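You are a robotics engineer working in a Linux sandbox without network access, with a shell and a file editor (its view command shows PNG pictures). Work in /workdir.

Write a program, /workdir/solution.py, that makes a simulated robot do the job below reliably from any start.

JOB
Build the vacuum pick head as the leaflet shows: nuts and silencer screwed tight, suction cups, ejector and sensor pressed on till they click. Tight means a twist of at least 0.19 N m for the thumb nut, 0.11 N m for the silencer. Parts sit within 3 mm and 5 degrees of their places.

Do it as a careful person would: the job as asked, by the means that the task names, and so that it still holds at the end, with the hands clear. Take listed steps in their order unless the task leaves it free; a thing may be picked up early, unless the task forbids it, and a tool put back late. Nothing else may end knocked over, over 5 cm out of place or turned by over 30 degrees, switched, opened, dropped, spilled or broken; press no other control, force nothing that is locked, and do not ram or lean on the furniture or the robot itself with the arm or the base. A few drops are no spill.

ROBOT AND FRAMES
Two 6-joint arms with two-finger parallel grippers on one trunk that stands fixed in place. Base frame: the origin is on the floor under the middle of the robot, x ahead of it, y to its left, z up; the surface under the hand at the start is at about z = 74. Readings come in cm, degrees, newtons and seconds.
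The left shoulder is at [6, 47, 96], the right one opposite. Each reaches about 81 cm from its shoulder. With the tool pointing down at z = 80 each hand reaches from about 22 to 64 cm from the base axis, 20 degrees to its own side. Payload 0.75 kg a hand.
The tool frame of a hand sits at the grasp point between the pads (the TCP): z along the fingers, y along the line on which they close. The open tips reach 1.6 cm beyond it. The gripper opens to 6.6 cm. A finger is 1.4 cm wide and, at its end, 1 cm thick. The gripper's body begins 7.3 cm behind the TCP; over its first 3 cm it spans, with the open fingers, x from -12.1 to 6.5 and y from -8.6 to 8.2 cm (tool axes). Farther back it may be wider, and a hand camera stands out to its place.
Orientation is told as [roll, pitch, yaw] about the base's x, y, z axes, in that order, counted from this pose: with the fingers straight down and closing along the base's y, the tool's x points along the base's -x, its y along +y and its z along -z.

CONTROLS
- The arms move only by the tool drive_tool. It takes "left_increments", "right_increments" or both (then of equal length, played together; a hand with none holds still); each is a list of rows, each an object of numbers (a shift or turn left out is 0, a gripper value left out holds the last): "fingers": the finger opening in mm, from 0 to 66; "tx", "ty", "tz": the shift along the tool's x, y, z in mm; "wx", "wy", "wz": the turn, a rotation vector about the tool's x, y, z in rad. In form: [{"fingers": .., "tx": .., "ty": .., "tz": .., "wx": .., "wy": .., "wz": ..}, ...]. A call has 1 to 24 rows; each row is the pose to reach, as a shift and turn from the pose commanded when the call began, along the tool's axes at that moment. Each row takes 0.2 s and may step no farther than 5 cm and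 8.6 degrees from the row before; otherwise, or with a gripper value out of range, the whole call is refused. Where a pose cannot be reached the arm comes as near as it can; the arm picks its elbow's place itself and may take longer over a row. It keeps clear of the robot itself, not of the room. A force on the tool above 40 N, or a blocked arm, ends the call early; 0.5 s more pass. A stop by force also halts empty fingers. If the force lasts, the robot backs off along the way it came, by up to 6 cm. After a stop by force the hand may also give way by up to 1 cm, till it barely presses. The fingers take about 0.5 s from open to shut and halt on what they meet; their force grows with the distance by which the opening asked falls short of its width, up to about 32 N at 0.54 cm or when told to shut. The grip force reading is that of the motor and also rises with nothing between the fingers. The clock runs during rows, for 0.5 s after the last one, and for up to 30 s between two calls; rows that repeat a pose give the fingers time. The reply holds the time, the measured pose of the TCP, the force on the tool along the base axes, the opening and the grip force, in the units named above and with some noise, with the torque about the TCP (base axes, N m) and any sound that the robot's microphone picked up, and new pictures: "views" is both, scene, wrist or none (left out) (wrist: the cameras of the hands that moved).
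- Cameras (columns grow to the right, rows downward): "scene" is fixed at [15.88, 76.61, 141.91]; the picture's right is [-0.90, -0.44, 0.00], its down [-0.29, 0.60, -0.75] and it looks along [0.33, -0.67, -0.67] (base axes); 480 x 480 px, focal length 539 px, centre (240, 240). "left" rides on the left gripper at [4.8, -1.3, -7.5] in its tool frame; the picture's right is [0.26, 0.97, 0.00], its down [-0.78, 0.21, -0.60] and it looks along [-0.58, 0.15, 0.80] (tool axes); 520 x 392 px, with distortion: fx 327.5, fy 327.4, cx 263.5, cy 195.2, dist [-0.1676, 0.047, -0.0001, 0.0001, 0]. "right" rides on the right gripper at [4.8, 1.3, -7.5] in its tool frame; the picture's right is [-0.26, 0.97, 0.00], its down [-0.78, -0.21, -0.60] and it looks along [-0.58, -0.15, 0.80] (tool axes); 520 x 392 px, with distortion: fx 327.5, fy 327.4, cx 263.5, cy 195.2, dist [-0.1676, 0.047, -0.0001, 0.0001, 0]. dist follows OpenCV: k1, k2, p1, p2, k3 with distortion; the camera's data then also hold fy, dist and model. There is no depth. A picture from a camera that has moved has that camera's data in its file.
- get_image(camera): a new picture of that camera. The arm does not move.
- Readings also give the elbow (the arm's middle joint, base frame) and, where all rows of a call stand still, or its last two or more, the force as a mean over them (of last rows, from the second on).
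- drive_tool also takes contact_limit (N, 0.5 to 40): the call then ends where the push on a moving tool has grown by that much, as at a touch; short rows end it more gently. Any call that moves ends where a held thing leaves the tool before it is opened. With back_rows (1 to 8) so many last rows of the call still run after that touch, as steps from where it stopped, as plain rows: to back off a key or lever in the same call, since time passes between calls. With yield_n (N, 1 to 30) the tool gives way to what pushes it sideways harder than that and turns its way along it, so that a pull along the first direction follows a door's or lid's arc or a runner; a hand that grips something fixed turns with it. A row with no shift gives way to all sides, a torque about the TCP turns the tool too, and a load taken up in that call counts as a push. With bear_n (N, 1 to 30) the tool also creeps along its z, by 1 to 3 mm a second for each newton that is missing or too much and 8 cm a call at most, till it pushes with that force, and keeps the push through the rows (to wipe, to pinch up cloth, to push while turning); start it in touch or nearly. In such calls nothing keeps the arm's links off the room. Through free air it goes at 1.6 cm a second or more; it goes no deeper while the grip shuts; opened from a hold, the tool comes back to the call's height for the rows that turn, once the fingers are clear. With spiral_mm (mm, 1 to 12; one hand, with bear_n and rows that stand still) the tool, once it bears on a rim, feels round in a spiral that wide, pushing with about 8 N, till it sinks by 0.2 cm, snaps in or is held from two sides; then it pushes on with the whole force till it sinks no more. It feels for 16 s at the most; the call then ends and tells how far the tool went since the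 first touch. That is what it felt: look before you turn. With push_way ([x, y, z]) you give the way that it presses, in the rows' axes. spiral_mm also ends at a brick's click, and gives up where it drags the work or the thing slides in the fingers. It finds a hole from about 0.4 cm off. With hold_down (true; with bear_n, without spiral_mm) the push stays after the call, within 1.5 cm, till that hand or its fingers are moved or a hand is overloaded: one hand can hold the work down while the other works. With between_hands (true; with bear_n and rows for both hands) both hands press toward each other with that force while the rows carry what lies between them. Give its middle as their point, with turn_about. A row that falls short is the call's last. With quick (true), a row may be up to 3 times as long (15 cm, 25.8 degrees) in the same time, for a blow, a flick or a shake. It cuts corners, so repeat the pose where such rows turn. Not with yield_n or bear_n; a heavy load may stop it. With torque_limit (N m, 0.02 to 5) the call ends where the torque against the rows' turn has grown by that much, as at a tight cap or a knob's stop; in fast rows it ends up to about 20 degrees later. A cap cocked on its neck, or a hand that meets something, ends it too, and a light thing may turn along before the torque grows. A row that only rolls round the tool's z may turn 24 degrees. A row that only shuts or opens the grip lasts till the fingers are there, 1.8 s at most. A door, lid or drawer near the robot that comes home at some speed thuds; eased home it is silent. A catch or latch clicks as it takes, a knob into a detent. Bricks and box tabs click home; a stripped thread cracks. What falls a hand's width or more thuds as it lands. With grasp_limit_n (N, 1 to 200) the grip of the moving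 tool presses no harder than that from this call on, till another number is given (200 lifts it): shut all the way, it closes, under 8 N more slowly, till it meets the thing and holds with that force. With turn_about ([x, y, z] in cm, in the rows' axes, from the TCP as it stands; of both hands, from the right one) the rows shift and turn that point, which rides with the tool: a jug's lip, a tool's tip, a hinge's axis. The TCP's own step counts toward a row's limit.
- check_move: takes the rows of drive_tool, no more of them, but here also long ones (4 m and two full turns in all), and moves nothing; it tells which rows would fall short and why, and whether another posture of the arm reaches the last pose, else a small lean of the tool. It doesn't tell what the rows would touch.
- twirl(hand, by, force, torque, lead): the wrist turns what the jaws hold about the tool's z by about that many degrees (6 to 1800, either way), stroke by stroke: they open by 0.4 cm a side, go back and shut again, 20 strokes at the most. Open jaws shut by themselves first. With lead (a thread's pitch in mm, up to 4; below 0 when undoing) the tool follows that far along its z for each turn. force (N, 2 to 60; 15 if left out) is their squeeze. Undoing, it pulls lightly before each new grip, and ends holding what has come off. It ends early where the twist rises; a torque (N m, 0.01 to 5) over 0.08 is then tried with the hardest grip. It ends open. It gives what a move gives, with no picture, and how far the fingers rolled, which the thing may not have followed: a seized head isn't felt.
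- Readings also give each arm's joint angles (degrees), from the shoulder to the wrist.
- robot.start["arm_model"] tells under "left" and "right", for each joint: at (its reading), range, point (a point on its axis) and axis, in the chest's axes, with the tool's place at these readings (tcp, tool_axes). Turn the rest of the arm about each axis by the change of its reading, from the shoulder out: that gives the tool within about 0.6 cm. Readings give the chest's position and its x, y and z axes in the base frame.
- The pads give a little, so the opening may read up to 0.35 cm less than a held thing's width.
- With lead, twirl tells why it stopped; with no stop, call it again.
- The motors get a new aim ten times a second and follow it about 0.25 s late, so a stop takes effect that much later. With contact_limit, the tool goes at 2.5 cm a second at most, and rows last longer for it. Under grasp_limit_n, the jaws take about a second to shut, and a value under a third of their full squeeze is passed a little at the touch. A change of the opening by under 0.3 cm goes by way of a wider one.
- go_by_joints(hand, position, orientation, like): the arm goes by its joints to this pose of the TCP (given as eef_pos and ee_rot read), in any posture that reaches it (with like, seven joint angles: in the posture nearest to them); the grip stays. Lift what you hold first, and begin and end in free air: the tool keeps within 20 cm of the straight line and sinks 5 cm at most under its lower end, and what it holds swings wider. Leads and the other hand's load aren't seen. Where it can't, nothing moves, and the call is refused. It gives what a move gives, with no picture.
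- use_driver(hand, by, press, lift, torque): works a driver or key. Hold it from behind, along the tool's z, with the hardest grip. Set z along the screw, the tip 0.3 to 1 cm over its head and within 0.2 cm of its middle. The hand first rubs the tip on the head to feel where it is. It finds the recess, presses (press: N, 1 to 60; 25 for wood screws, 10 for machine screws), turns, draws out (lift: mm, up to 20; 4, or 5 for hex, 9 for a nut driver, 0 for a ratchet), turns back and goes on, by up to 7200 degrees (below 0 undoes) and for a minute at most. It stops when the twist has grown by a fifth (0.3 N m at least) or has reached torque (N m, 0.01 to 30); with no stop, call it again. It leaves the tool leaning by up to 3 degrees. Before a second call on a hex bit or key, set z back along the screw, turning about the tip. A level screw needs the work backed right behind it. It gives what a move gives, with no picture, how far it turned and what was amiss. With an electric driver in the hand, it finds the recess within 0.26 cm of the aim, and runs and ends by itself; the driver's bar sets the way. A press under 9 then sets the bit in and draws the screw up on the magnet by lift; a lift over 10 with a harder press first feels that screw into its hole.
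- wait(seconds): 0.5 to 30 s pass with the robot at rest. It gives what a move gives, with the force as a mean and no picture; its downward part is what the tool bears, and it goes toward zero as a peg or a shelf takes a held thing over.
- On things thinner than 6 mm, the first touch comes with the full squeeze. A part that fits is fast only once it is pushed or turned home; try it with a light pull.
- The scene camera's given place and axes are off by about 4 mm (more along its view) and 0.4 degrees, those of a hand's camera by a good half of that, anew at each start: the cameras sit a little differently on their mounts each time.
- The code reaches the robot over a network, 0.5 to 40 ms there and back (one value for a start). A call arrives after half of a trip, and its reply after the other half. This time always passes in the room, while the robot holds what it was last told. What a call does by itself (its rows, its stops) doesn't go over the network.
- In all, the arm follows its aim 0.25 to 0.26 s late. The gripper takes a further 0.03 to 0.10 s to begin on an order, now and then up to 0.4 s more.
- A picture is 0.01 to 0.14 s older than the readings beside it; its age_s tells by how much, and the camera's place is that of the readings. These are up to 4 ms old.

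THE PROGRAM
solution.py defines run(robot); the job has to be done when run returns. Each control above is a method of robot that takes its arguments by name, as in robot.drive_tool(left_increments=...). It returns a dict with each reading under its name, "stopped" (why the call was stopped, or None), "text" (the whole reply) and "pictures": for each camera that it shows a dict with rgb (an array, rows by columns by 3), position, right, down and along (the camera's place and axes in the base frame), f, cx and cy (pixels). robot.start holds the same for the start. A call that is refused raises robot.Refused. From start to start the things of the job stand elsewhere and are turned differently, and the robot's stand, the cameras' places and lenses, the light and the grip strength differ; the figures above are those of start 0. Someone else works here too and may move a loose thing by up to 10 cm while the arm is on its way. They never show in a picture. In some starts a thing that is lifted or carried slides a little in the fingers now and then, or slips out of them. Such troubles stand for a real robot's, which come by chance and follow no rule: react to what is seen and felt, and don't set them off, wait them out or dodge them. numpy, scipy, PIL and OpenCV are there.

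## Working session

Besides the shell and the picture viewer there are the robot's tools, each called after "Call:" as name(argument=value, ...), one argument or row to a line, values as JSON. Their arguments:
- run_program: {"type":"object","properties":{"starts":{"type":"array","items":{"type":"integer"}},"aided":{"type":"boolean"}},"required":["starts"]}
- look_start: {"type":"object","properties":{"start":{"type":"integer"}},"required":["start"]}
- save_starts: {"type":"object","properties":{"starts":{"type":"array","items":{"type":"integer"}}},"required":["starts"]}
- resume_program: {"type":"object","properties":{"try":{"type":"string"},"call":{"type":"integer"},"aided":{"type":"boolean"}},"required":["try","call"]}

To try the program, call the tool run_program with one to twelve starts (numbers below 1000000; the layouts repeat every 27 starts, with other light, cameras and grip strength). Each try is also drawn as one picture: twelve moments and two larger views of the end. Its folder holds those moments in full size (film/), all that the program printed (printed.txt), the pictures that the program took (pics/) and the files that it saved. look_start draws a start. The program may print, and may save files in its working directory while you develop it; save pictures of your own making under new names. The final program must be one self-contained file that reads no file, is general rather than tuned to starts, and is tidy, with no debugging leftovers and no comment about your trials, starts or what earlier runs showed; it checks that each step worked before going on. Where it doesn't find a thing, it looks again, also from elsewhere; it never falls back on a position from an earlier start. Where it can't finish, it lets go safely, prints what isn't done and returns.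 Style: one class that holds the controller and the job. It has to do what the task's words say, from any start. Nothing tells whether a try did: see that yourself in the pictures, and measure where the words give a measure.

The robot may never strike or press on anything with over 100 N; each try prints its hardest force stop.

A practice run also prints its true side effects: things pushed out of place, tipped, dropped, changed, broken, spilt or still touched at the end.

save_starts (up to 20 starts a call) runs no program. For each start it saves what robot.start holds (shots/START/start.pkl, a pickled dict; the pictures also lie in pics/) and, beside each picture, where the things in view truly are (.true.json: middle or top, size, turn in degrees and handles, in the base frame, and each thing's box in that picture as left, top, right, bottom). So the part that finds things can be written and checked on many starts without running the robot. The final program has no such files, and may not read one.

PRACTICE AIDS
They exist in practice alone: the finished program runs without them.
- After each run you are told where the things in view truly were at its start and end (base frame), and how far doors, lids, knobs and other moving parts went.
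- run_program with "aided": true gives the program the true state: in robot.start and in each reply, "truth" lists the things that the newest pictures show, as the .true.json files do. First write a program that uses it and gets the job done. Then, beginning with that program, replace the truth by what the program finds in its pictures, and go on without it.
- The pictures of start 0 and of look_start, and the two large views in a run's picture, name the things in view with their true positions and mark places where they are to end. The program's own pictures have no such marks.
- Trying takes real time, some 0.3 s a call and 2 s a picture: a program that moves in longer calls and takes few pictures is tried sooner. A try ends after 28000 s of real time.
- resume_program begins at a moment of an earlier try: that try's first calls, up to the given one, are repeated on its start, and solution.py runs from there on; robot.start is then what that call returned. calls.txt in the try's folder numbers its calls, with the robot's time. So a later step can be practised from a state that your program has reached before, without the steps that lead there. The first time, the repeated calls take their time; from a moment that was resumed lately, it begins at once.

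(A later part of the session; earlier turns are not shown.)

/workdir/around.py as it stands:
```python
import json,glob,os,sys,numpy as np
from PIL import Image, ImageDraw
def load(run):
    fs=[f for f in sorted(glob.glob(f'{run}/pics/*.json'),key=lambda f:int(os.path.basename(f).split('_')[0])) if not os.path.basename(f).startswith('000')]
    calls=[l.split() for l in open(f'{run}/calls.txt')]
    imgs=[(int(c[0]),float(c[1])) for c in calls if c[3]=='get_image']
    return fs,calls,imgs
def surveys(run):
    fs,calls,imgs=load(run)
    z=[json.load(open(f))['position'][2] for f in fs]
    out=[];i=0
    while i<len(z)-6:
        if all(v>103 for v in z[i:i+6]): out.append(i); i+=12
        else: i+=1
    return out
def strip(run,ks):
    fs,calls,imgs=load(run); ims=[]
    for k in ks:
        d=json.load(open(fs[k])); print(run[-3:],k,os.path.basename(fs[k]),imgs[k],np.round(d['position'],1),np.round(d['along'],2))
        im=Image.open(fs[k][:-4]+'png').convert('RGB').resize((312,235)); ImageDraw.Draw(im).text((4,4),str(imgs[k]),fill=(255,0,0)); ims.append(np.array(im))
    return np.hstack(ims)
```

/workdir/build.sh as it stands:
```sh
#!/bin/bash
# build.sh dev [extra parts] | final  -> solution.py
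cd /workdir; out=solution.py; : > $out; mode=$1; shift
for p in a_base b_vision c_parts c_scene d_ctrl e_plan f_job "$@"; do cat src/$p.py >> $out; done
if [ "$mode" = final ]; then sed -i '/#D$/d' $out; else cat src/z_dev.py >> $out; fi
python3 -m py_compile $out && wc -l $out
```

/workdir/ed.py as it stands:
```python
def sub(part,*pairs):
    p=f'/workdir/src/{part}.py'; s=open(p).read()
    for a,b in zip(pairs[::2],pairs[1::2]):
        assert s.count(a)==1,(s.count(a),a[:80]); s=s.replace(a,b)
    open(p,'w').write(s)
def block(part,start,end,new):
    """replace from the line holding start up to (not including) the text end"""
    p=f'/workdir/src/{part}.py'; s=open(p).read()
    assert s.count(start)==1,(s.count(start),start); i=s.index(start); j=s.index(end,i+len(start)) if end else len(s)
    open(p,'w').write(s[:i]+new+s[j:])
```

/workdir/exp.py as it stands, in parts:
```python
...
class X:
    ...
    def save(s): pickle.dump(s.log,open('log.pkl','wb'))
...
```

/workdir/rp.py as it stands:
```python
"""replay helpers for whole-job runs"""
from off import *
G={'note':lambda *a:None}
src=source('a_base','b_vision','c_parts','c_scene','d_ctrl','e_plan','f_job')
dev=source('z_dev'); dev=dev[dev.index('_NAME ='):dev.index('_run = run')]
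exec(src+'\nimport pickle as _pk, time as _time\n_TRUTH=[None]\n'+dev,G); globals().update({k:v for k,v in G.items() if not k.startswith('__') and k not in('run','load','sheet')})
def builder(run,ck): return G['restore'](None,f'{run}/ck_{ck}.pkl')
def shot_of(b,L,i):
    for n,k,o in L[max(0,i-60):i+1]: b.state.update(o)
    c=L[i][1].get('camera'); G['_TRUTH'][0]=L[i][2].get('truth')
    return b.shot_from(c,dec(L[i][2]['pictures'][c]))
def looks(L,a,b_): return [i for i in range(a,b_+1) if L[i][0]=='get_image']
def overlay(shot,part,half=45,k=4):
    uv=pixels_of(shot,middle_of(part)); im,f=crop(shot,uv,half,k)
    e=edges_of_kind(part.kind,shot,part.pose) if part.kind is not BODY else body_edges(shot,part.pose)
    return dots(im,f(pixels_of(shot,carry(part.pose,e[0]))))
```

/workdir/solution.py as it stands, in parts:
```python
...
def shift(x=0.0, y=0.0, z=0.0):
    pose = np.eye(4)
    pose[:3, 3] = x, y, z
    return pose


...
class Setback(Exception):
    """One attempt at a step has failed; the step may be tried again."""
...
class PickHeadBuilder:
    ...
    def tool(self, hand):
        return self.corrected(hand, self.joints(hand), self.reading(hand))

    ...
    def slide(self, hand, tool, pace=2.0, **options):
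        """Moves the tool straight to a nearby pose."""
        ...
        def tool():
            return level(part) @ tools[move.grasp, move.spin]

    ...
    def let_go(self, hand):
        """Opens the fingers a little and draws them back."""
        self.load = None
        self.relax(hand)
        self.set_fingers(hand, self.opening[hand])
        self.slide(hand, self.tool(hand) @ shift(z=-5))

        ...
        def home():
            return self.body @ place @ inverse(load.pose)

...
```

View /workdir/runs/044_start266/film.png

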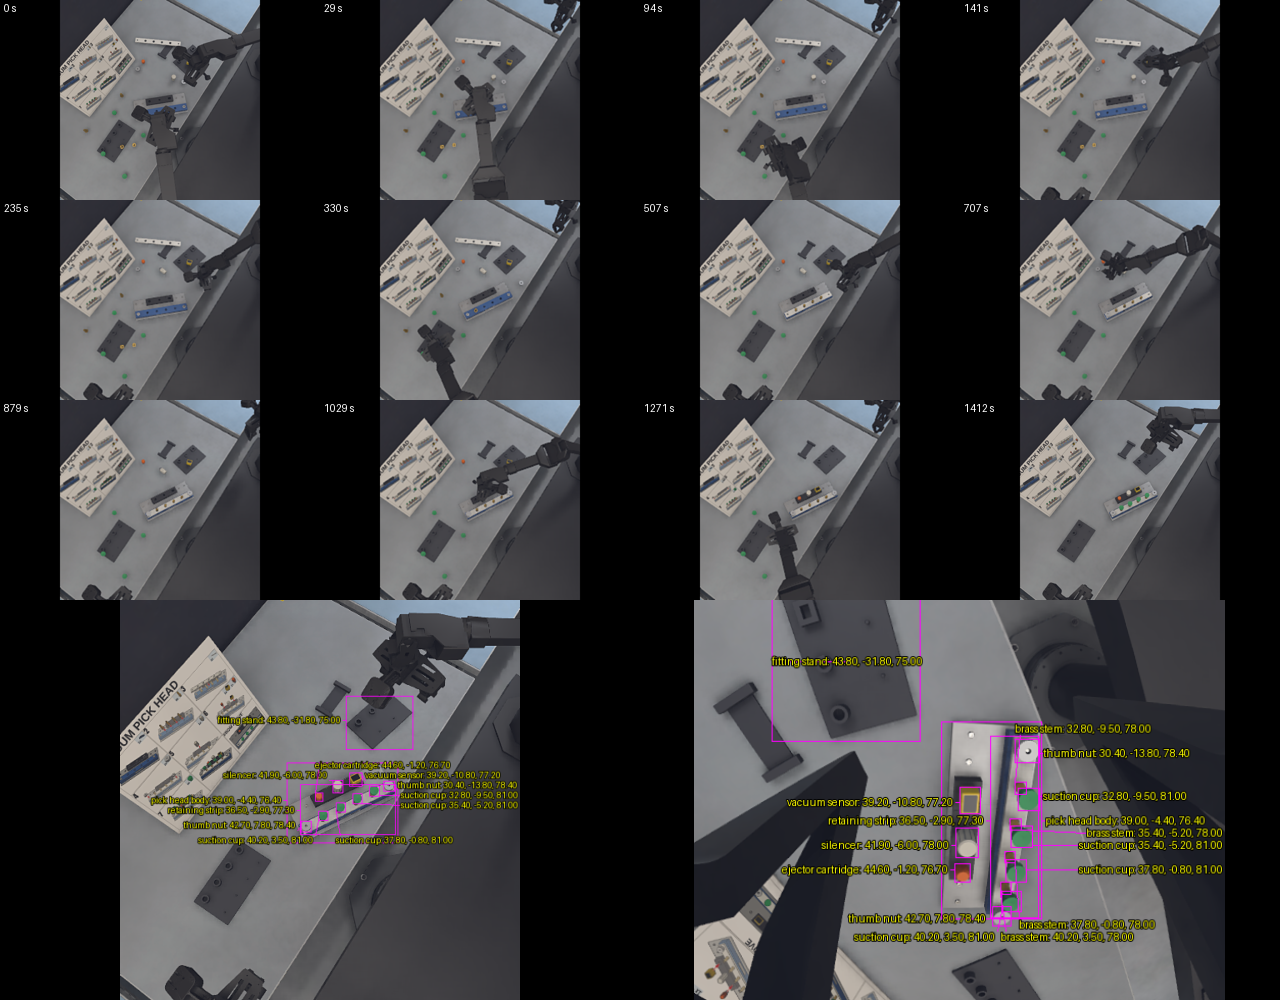

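```bash
cd /workdir && python3 - <<'E'
from around import *
rows=[]
for s,i in ((266,179),(262,108),(265,117),(261,192)):
    r=f'runs/044_start{s}'; rows.append(strip(r,range(i-5,i)))
    fs,calls,imgs=load(r); a=imgs[i-3][0]
    print(' '.join(f"{c[0]}:{c[1]}{c[3][0]}" for c in calls[a-1:imgs[i][0]]))
Image.fromarray(np.vstack(rows)).save('/tmp/oor.png')
E
```

```text
266 174 723_right.json (671, 1078.1) [ 64.6 -16.3  87.9] [-0.16  0.1  -0.98]
266 175 726_right.json (674, 1080.0) [ 65.8 -16.1  86.3] [-0.16  0.1  -0.98]
266 176 728_right.json (676, 1081.2) [ 65.8 -16.2  86.3] [-0.17  0.1  -0.98]
266 177 734_right.json (681, 1094.2) [47.9 -0.5 91.7] [-0.22 -0.06 -0.98]
266 178 756_right.json (703, 1130.3) [46.8 -1.3 87.2] [-0.29 -0.17 -0.94]
676:1081.2g 677:1083.0d 678:1088.1d 679:1092.6d 680:1094.1d 681:1094.2g 682:1095.7d 683:1096.6d 684:1097.6d 685:1098.8d 686:1099.6d 687:1100.3d 688:1102.0d 689:1103.2d 690:1104.9d 691:1106.1d 692:1107.2d 693:1108.3d 694:1109.5d 695:1113.6d 696:1114.8d 697:1118.9d 698:1120.0d 699:1124.2d 700:1126.9d 701:1128.3d 702:1130.3d 703:1130.3g 704:1133.2d 705:1134.0d 706:1136.0d 707:1137.5d 708:1142.0d 709:1142.0g
262 103 503_right.json (459, 737.8) [ 47.3 -28.6  87.5] [-0.59  0.2  -0.78]
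262 104 510_right.json (465, 750.3) [ 47.1 -28.7  86.9] [-0.6   0.19 -0.78]
262 105 516_right.json (471, 762.3) [ 47.4 -28.5  87.5] [-0.59  0.2  -0.78]
262 106 523_right.json (478, 776.6) [ 47.3 -28.6  87.4] [-0.59  0.2  -0.78]
262 107 533_right.json (487, 786.1) [ 40.1 -31.6  87.4] [ 0.26  0.54 -0.8 ]
471:762.3g 472:763.7d 473:765.4d 474:770.7d 475:771.9d 476:773.2d 477:776.5d 478:776.6g 479:778.2d 480:779.8d 481:781.8d 482:782.9d 483:783.7d 484:784.4d 485:785.2d 486:786.1d 487:786.1g 488:787.7d 489:788.5d 490:789.2d 491:790.1d 492:791.3d 493:792.0d 494:793.2d 495:794.7d 496:797.9d 497:797.9g
265 112 555_right.json (507, 783.9) [51.8 -6.5 87.9] [-0.61 -0.   -0.79]
265 113 567_right.json (519, 804.2) [51.7 -6.5 87.7] [-0.61 -0.01 -0.79]
265 114 580_right.json (532, 821.5) [ 46.  -11.3  87.6] [ 0.08  0.57 -0.82]
265 115 617_right.json (568, 857.9) [52.2 -6.4 87.2] [-0.62 -0.   -0.79]
265 116 627_right.json (577, 875.3) [52.  -6.5 86.7] [-0.63 -0.02 -0.78]
532:821.5g 533:822.7d 534:823.6d 535:824.8d 536:825.7d 537:826.7d 538:827.6d 539:828.5d 540:829.5d 541:830.4d 542:831.4d 543:832.3d 544:833.2d 545:834.1d 546:835.1d 547:836.0d 548:837.0d 549:837.9d 550:838.8d 551:839.8d 552:840.7d 553:841.6d 554:842.6d 555:843.5d 556:844.4d 557:845.4d 558:846.3d 559:847.2d 560:848.2d 561:849.1d 562:850.0d 563:851.0d 564:851.9d 565:852.9d 566:855.3d 567:857.9d 568:857.9g 569:859.9d 570:866.1d 571:867.6d 572:869.0d 573:869.7d 574:870.7d 575:871.4d 576:875.2d 577:875.3g 578:876.6d 579:879.3d 580:880.5d 581:881.6d 582:883.6d 583:888.3d 584:891.0d 585:891.0g
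261 187 787_left.json (734, 1104.5) [44.9 -9.6 94.6] [-0.12 -0.09 -0.99]
261 188 802_left.json (748, 1120.1) [45.2 -9.6 94.6] [-0.11 -0.1  -0.99]
261 189 820_left.json (766, 1143.1) [45.2 -9.4 94.6] [-0.11 -0.1  -0.99]
261 190 844_left.json (790, 1171.0) [ 45.3 -10.   96.3] [-0.11 -0.1  -0.99]
261 191 848_left.json (793, 1179.0) [34.1 18.2 88.8] [ 0.07  0.17 -0.98]
766:1143.1g 767:1145.0d 768:1145.9d 769:1146.8d 770:1147.8d 771:1148.7d 772:1149.4d 773:1150.7d 774:1151.9d 775:1153.6d 776:1154.5d 777:1156.5d 778:1157.6d 779:1159.3d 780:1160.4d 781:1161.2d 782:1161.9d 783:1163.2d 784:1164.6d 785:1165.7d 786:1166.8d 787:1167.9d 788:1169.9d 789:1171.0d 790:1171.0g 791:1176.9d 792:1179.0d 793:1179.0g 794:1180.3d 795:1181.2d 796:1182.1d 797:1183.2d 798:1184.1d 799:1185.2d 800:1186.5d 801:1187.3d 802:1188.2d 803:1189.5d 804:1192.9d 805:1192.9g
```

View /tmp/oor.png

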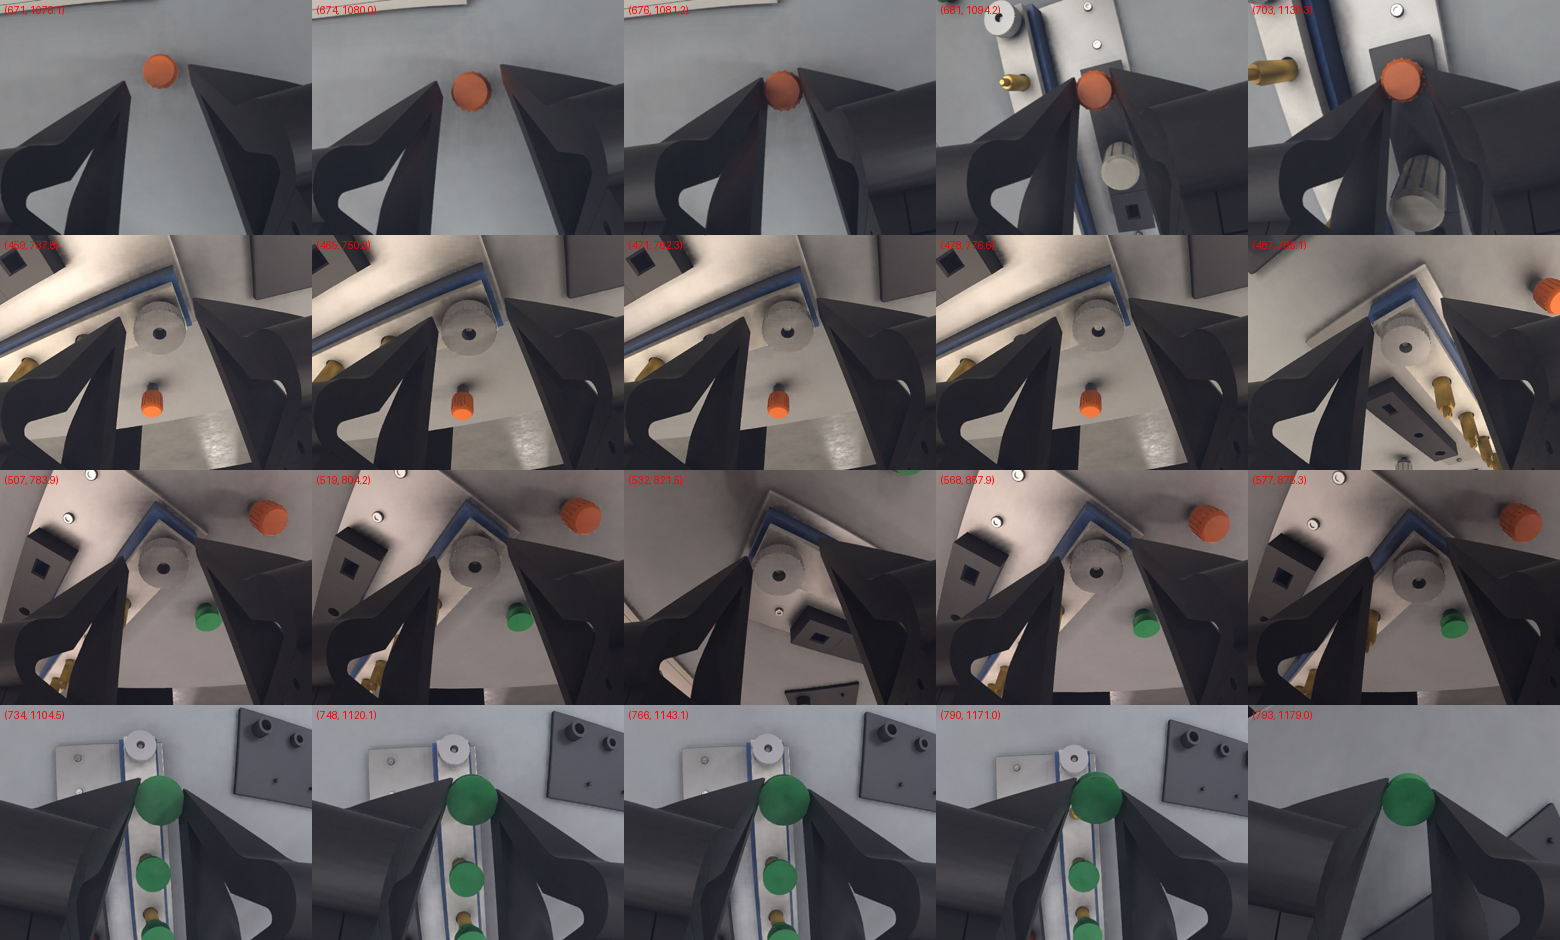

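```bash
cd /workdir && python3 - <<'E'
from rp import *
L=load('runs/041_start1042')
seen=[]
for i,(n,k,o) in enumerate(L):
    for t in (o.get('truth') or []):
        if t['name']=='fitting stand':
            v=(tuple(t['centre']),t['yaw'])
            if not seen or seen[-1][1]!=v: seen.append((i,v))
print(seen[:8])
E
grep -n "Seat(" src/*.py | cut -c1-170; grep -n "class Seat" -A16 src/*.py | cut -c1-140; grep -n "^PECKS" -A3 src/*.py; cat src/x_drop.py; ls runs/039_start1016
```

```text
[(3, ((40.5, -34.3, 75.0), -87.0))]
src/c_parts.py:157:SEATS = (*(Seat(STEM, shift(x, BAR_Y, 1.4), 1.2) for x in PORT_XS),
src/c_parts.py:158:         Seat(STRIP, shift(0, BAR_Y, WASHER_TOP), 3.67, 0.0),
src/c_parts.py:159:         *(Seat(NUT, shift(x, BAR_Y, 3.73), 1.07, 0.26, twist=0.19, turns=6) for x in STUD_XS),
src/c_parts.py:160:         Seat(SILENCER, shift(0, BLOCK_Y, 1.75), 0.7, 0.22, twist=0.11, turns=3),
src/c_parts.py:161:         Seat(EJECTOR, shift(EJECTOR_X, BLOCK_Y, 1.1), 1.35, click=21),
src/c_parts.py:162:         Seat(SENSOR, shift(SENSOR_X, BLOCK_Y, 1.55), 0.9, 0.3, click=21),
src/c_parts.py:163:         *(Seat(CUP, shift(x, BAR_Y, 6.05), 0.55, 0.25, click=12) for x in PORT_XS))
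src/c_parts.py:50:class Seat:
src/c_parts.py-51-    """A part's place on the body, and how far above that it meets the mouth of its seat.
src/c_parts.py-52-
src/c_parts.py-53-    It has entered once it has sunk by depth, if it has a narrow mouth to find. It is made fast by
src/c_parts.py-54-    a push of up to click newtons, or else by so many turns and a twist.
src/c_parts.py-55-    """
src/c_parts.py-56-    kind: Kind
src/c_parts.py-57-    pose: np.ndarray
src/c_parts.py-58-    travel: float
src/c_parts.py-59-    depth: float = 0.35
src/c_parts.py-60-    click: float = 0.0
src/c_parts.py-61-    twist: float = 0.0
src/c_parts.py-62-    turns: float = 0.0
src/c_parts.py-63-
src/c_parts.py-64-
src/c_parts.py-65-def block(low, high):
src/c_parts.py-66-    return Solid(shift(*np.add(low, high) / 2), np.subtract(high, low) / 2)
src/d_ctrl.py:10:PECKS = (((0, 0), (-0.17, 0), (0.17, 0)), ((0, 0), (0, 0.17), (0, -0.17)),
src/d_ctrl.py-11-         ((0, 0), (-0.3, 0.14), (0.3, -0.14), (-0.3, -0.14), (0.3, 0.14)))
src/d_ctrl.py-12-
src/d_ctrl.py-13-

# ---- practice only: lets a carried part fall now and then, to try the recovery
import zlib
_drop = {"left": 3, "armed": False}
_lift, _drive, _init = PickHeadBuilder.lift, PickHeadBuilder.drive, PickHeadBuilder.__init__
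def _new_init(self, robot):
    _drop["rng"] = np.random.default_rng(zlib.crc32(robot.start["pictures"]["scene"]["rgb"].tobytes()))
    _init(self, robot)
def _new_lift(self, part, move):
    _drop["armed"] = False
    _lift(self, part, move)
    chance = {"stem": 0.13, "cup": 0.15, "nut": 0.2}.get(part.kind.name, 0.3)
    _drop["armed"] = _drop["left"] > 0 and _drop["rng"].random() < chance
def _new_drive(self, hand, aims, fingers=None, **options):
    if _drop["armed"] and self.holds(hand) and len(aims) > 3:
        _drop["armed"] = False; _drop["left"] -= 1
        k = int(_drop["rng"].integers(0, len(aims)))
        if k: _drive(self, hand, aims[:k], fingers, **options)
        note("DROP", self.load.kind.name, (self.tool(hand) @ self.load.pose)[:3, 3], k, len(aims), "on body", carry(inverse(self.body), self.tool(hand)[:3, 3]))
        self.call("drive_tool", **{hand + "_increments": [{"fingers": 10 * self.load.width + 6}] + [{"tx": 0}] * 3 + [{"fingers": 0}] + [{"tx": 0}] * 3})
        return _drive(self, hand, [self.aim[hand]], fingers, **options)
    return _drive(self, hand, aims, fingers, **options)
PickHeadBuilder.lift, PickHeadBuilder.drive, PickHeadBuilder.__init__ = _new_lift, _new_drive, _new_init
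calls.txt
ck_0.pkl
ck_1.pkl
ck_10.pkl
ck_11.pkl
ck_12.pkl
ck_13.pkl
ck_2.pkl
ck_3.pkl
ck_4.pkl
ck_5.pkl
ck_6.pkl
ck_7.pkl
ck_8.pkl
ck_9.pkl
ck_cal.pkl
film
film.png
log.pk
notes.txt
pics
printed.txt
solution.py
```

```bash
cd /workdir && grep -a -n -E "ejector|pressed|SETBACK|WIGGLE|STOP|SOUND" runs/039_start1016/notes.txt | tail -42 | cut -c1-170 | head -36
```

```text
207:[553] inspect ejector [ 27.27 -40.28  76.17] eje(27,-40,0.6 m0.89)
208:[553] FETCH ejector right cost 2.0 lean 15/15 grip [0.31 0.08 3.61] -> seat
209:[555]   sight ejector [-0.06  0.02  0.14] 0.1 63 0.93
210:[557]   sight ejector [ 0.   -0.06  0.1 ] 0.1 68 1.0
211:[559]   sight ejector [-0.    0.05  0.03] 0.2 67 0.99
214:[561]   held ejector 0.88 42
217:[570]   peck ejector [ 0.02 -0.06  0.36] -0.0 [-0.05 -0.34 -0.62]  TRUE [-0.2  -0.46 -0.89] True
218:[577]   pressed 22 0.44 
223:[580] SETBACK the body is not where it was 
231:[619]   sits ejector [-0.01 -0.    1.  ] 0.16 13 true [  3.8  -11.44   1.6 ] tilt 0 yaw 342
233:[621]   sits ejector [-0.   -0.02  0.99] 0.14 22 true [  3.8  -11.44   1.6 ] tilt 0 yaw 342
235:[623]   sits ejector [-0.02  0.    0.87] 0.08 17 true [  3.8  -11.44   1.6 ] tilt 0 yaw 342
236:[627] inspect ejector [27.96 -8.04 75.57] eje(28,-8,0.1 m1.00)
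237:[627] FETCH ejector left cost 1.6 lean 8/7 grip [0.   0.16 3.64] -> seat
238:[629]   sight ejector [ 0.02 -0.09 -0.13] 0.4 88 1.0
239:[631]   sight ejector [-0.01 -0.03 -0.02] 0.2 72 0.78
240:[634]   sight ejector [-0.06  0.22  0.23] 0.1 83 0.89
242:[636]   sight ejector [-0.01  0.03  0.01] 0.2 82 0.89
245:[638]   held ejector 0.92 65
248:[649]   peck ejector [ 0.02 -0.06  0.32] 0.19 [ 0.11 -0.21  0.19]  TRUE [ 0.2  -0.39 -0.13] False
249:[655]   peck ejector [ 0.07 -0.1   0.36] -0.42 [-0.02  0.12 -0.42]  TRUE [-0.06  0.13 -0.74] True
250:[657]   pressed 10 0.25 heard: snap
252:[662]   sits ejector [-0.01 -0.01 -0.03] 1.0 69 true [-5.56  3.3   2.7 ] tilt 3 yaw 12
265:[690]   pressed 7 0.09 heard: snap
280:[719]   pressed 7 -0.02 heard: snap
295:[746]   pressed 7 0.07 heard: snap
310:[774]   pressed 13 -0.0 heard: snap
325:[800]   pressed 4 0.01 heard: snap
```

```bash
cd /workdir && python3 - <<'E'
from ed import sub
sub('f_job','''                self.slide(hand, shift(z=rise) @ self.tool(hand), 1.0)
                if entered:
''','''                self.slide(hand, shift(z=rise) @ self.tool(hand), 1.0)
                if self.tool(hand)[2, 3] < entry[2, 3] - 0.5:
                    self.let_go(hand)
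                    raise Setback(f"the {seat.kind.name} is stuck in its seat")
                if entered:
''')
sub('f_job','''        """Tries the held part on its seat, at places round about, till it goes home."""
''','''        """Tries the held part on its seat, at places round about, till it goes home.

        One that a light pull does not draw out again is left standing, to be gripped anew.
        """
''')
E
./build.sh final && diff solution.py old/solution_042_final.py; cp solution.py old/solution_045_final.py; cp -r src old/src_045; md5sum solution.py; sed -n 1,40p solution.py
```

```text
2620 solution.py
2310,2313c2310
<         """Tries the held part on its seat, at places round about, till it goes home.
< 
<         One that a light pull does not draw out again is left standing, to be gripped anew.
<         """
---
>         """Tries the held part on its seat, at places round about, till it goes home."""
2335,2337d2331
<                 if self.tool(hand)[2, 3] < entry[2, 3] - 0.5:
<                     self.let_go(hand)
<                     raise Setback(f"the {seat.kind.name} is stuck in its seat")
5b457d25e9c22cffe09f0c3174186d17  solution.py
"""Builds the vacuum pick head with two soft arms, guided by their wrist cameras.

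Lengths are in cm and angles in radians. Poses are 4 x 4 matrices in the base frame; small
motions are 6-vectors (turn, shift).
"""
from contextlib import suppress
from dataclasses import dataclass, replace
from functools import lru_cache, partial
from itertools import product

import cv2
import numpy as np
from scipy.spatial import ConvexHull
from scipy.spatial.transform import Rotation

DEG = np.pi / 180
HANDS = ("left", "right")
SIDE = {"left": 1, "right": -1}
TABLE = 74.0
UP = np.array([0.0, 0.0, 1.0])
TOOL_DOWN = np.diag([-1.0, 1.0, -1.0, 1.0])


# ---------------------------------------------------------------------------- rigid motions

def shift(x=0.0, y=0.0, z=0.0):
    pose = np.eye(4)
    pose[:3, 3] = x, y, z
    return pose


def turn(x=0.0, y=0.0, z=0.0):
    """The pose that turns by the rotation vector (x, y, z)."""
    pose = np.eye(4)
    pose[:3, :3] = cv2.Rodrigues(np.array([x, y, z], float))[0]
    return pose


def motion(vector):
    pose = turn(*vector[:3])
```

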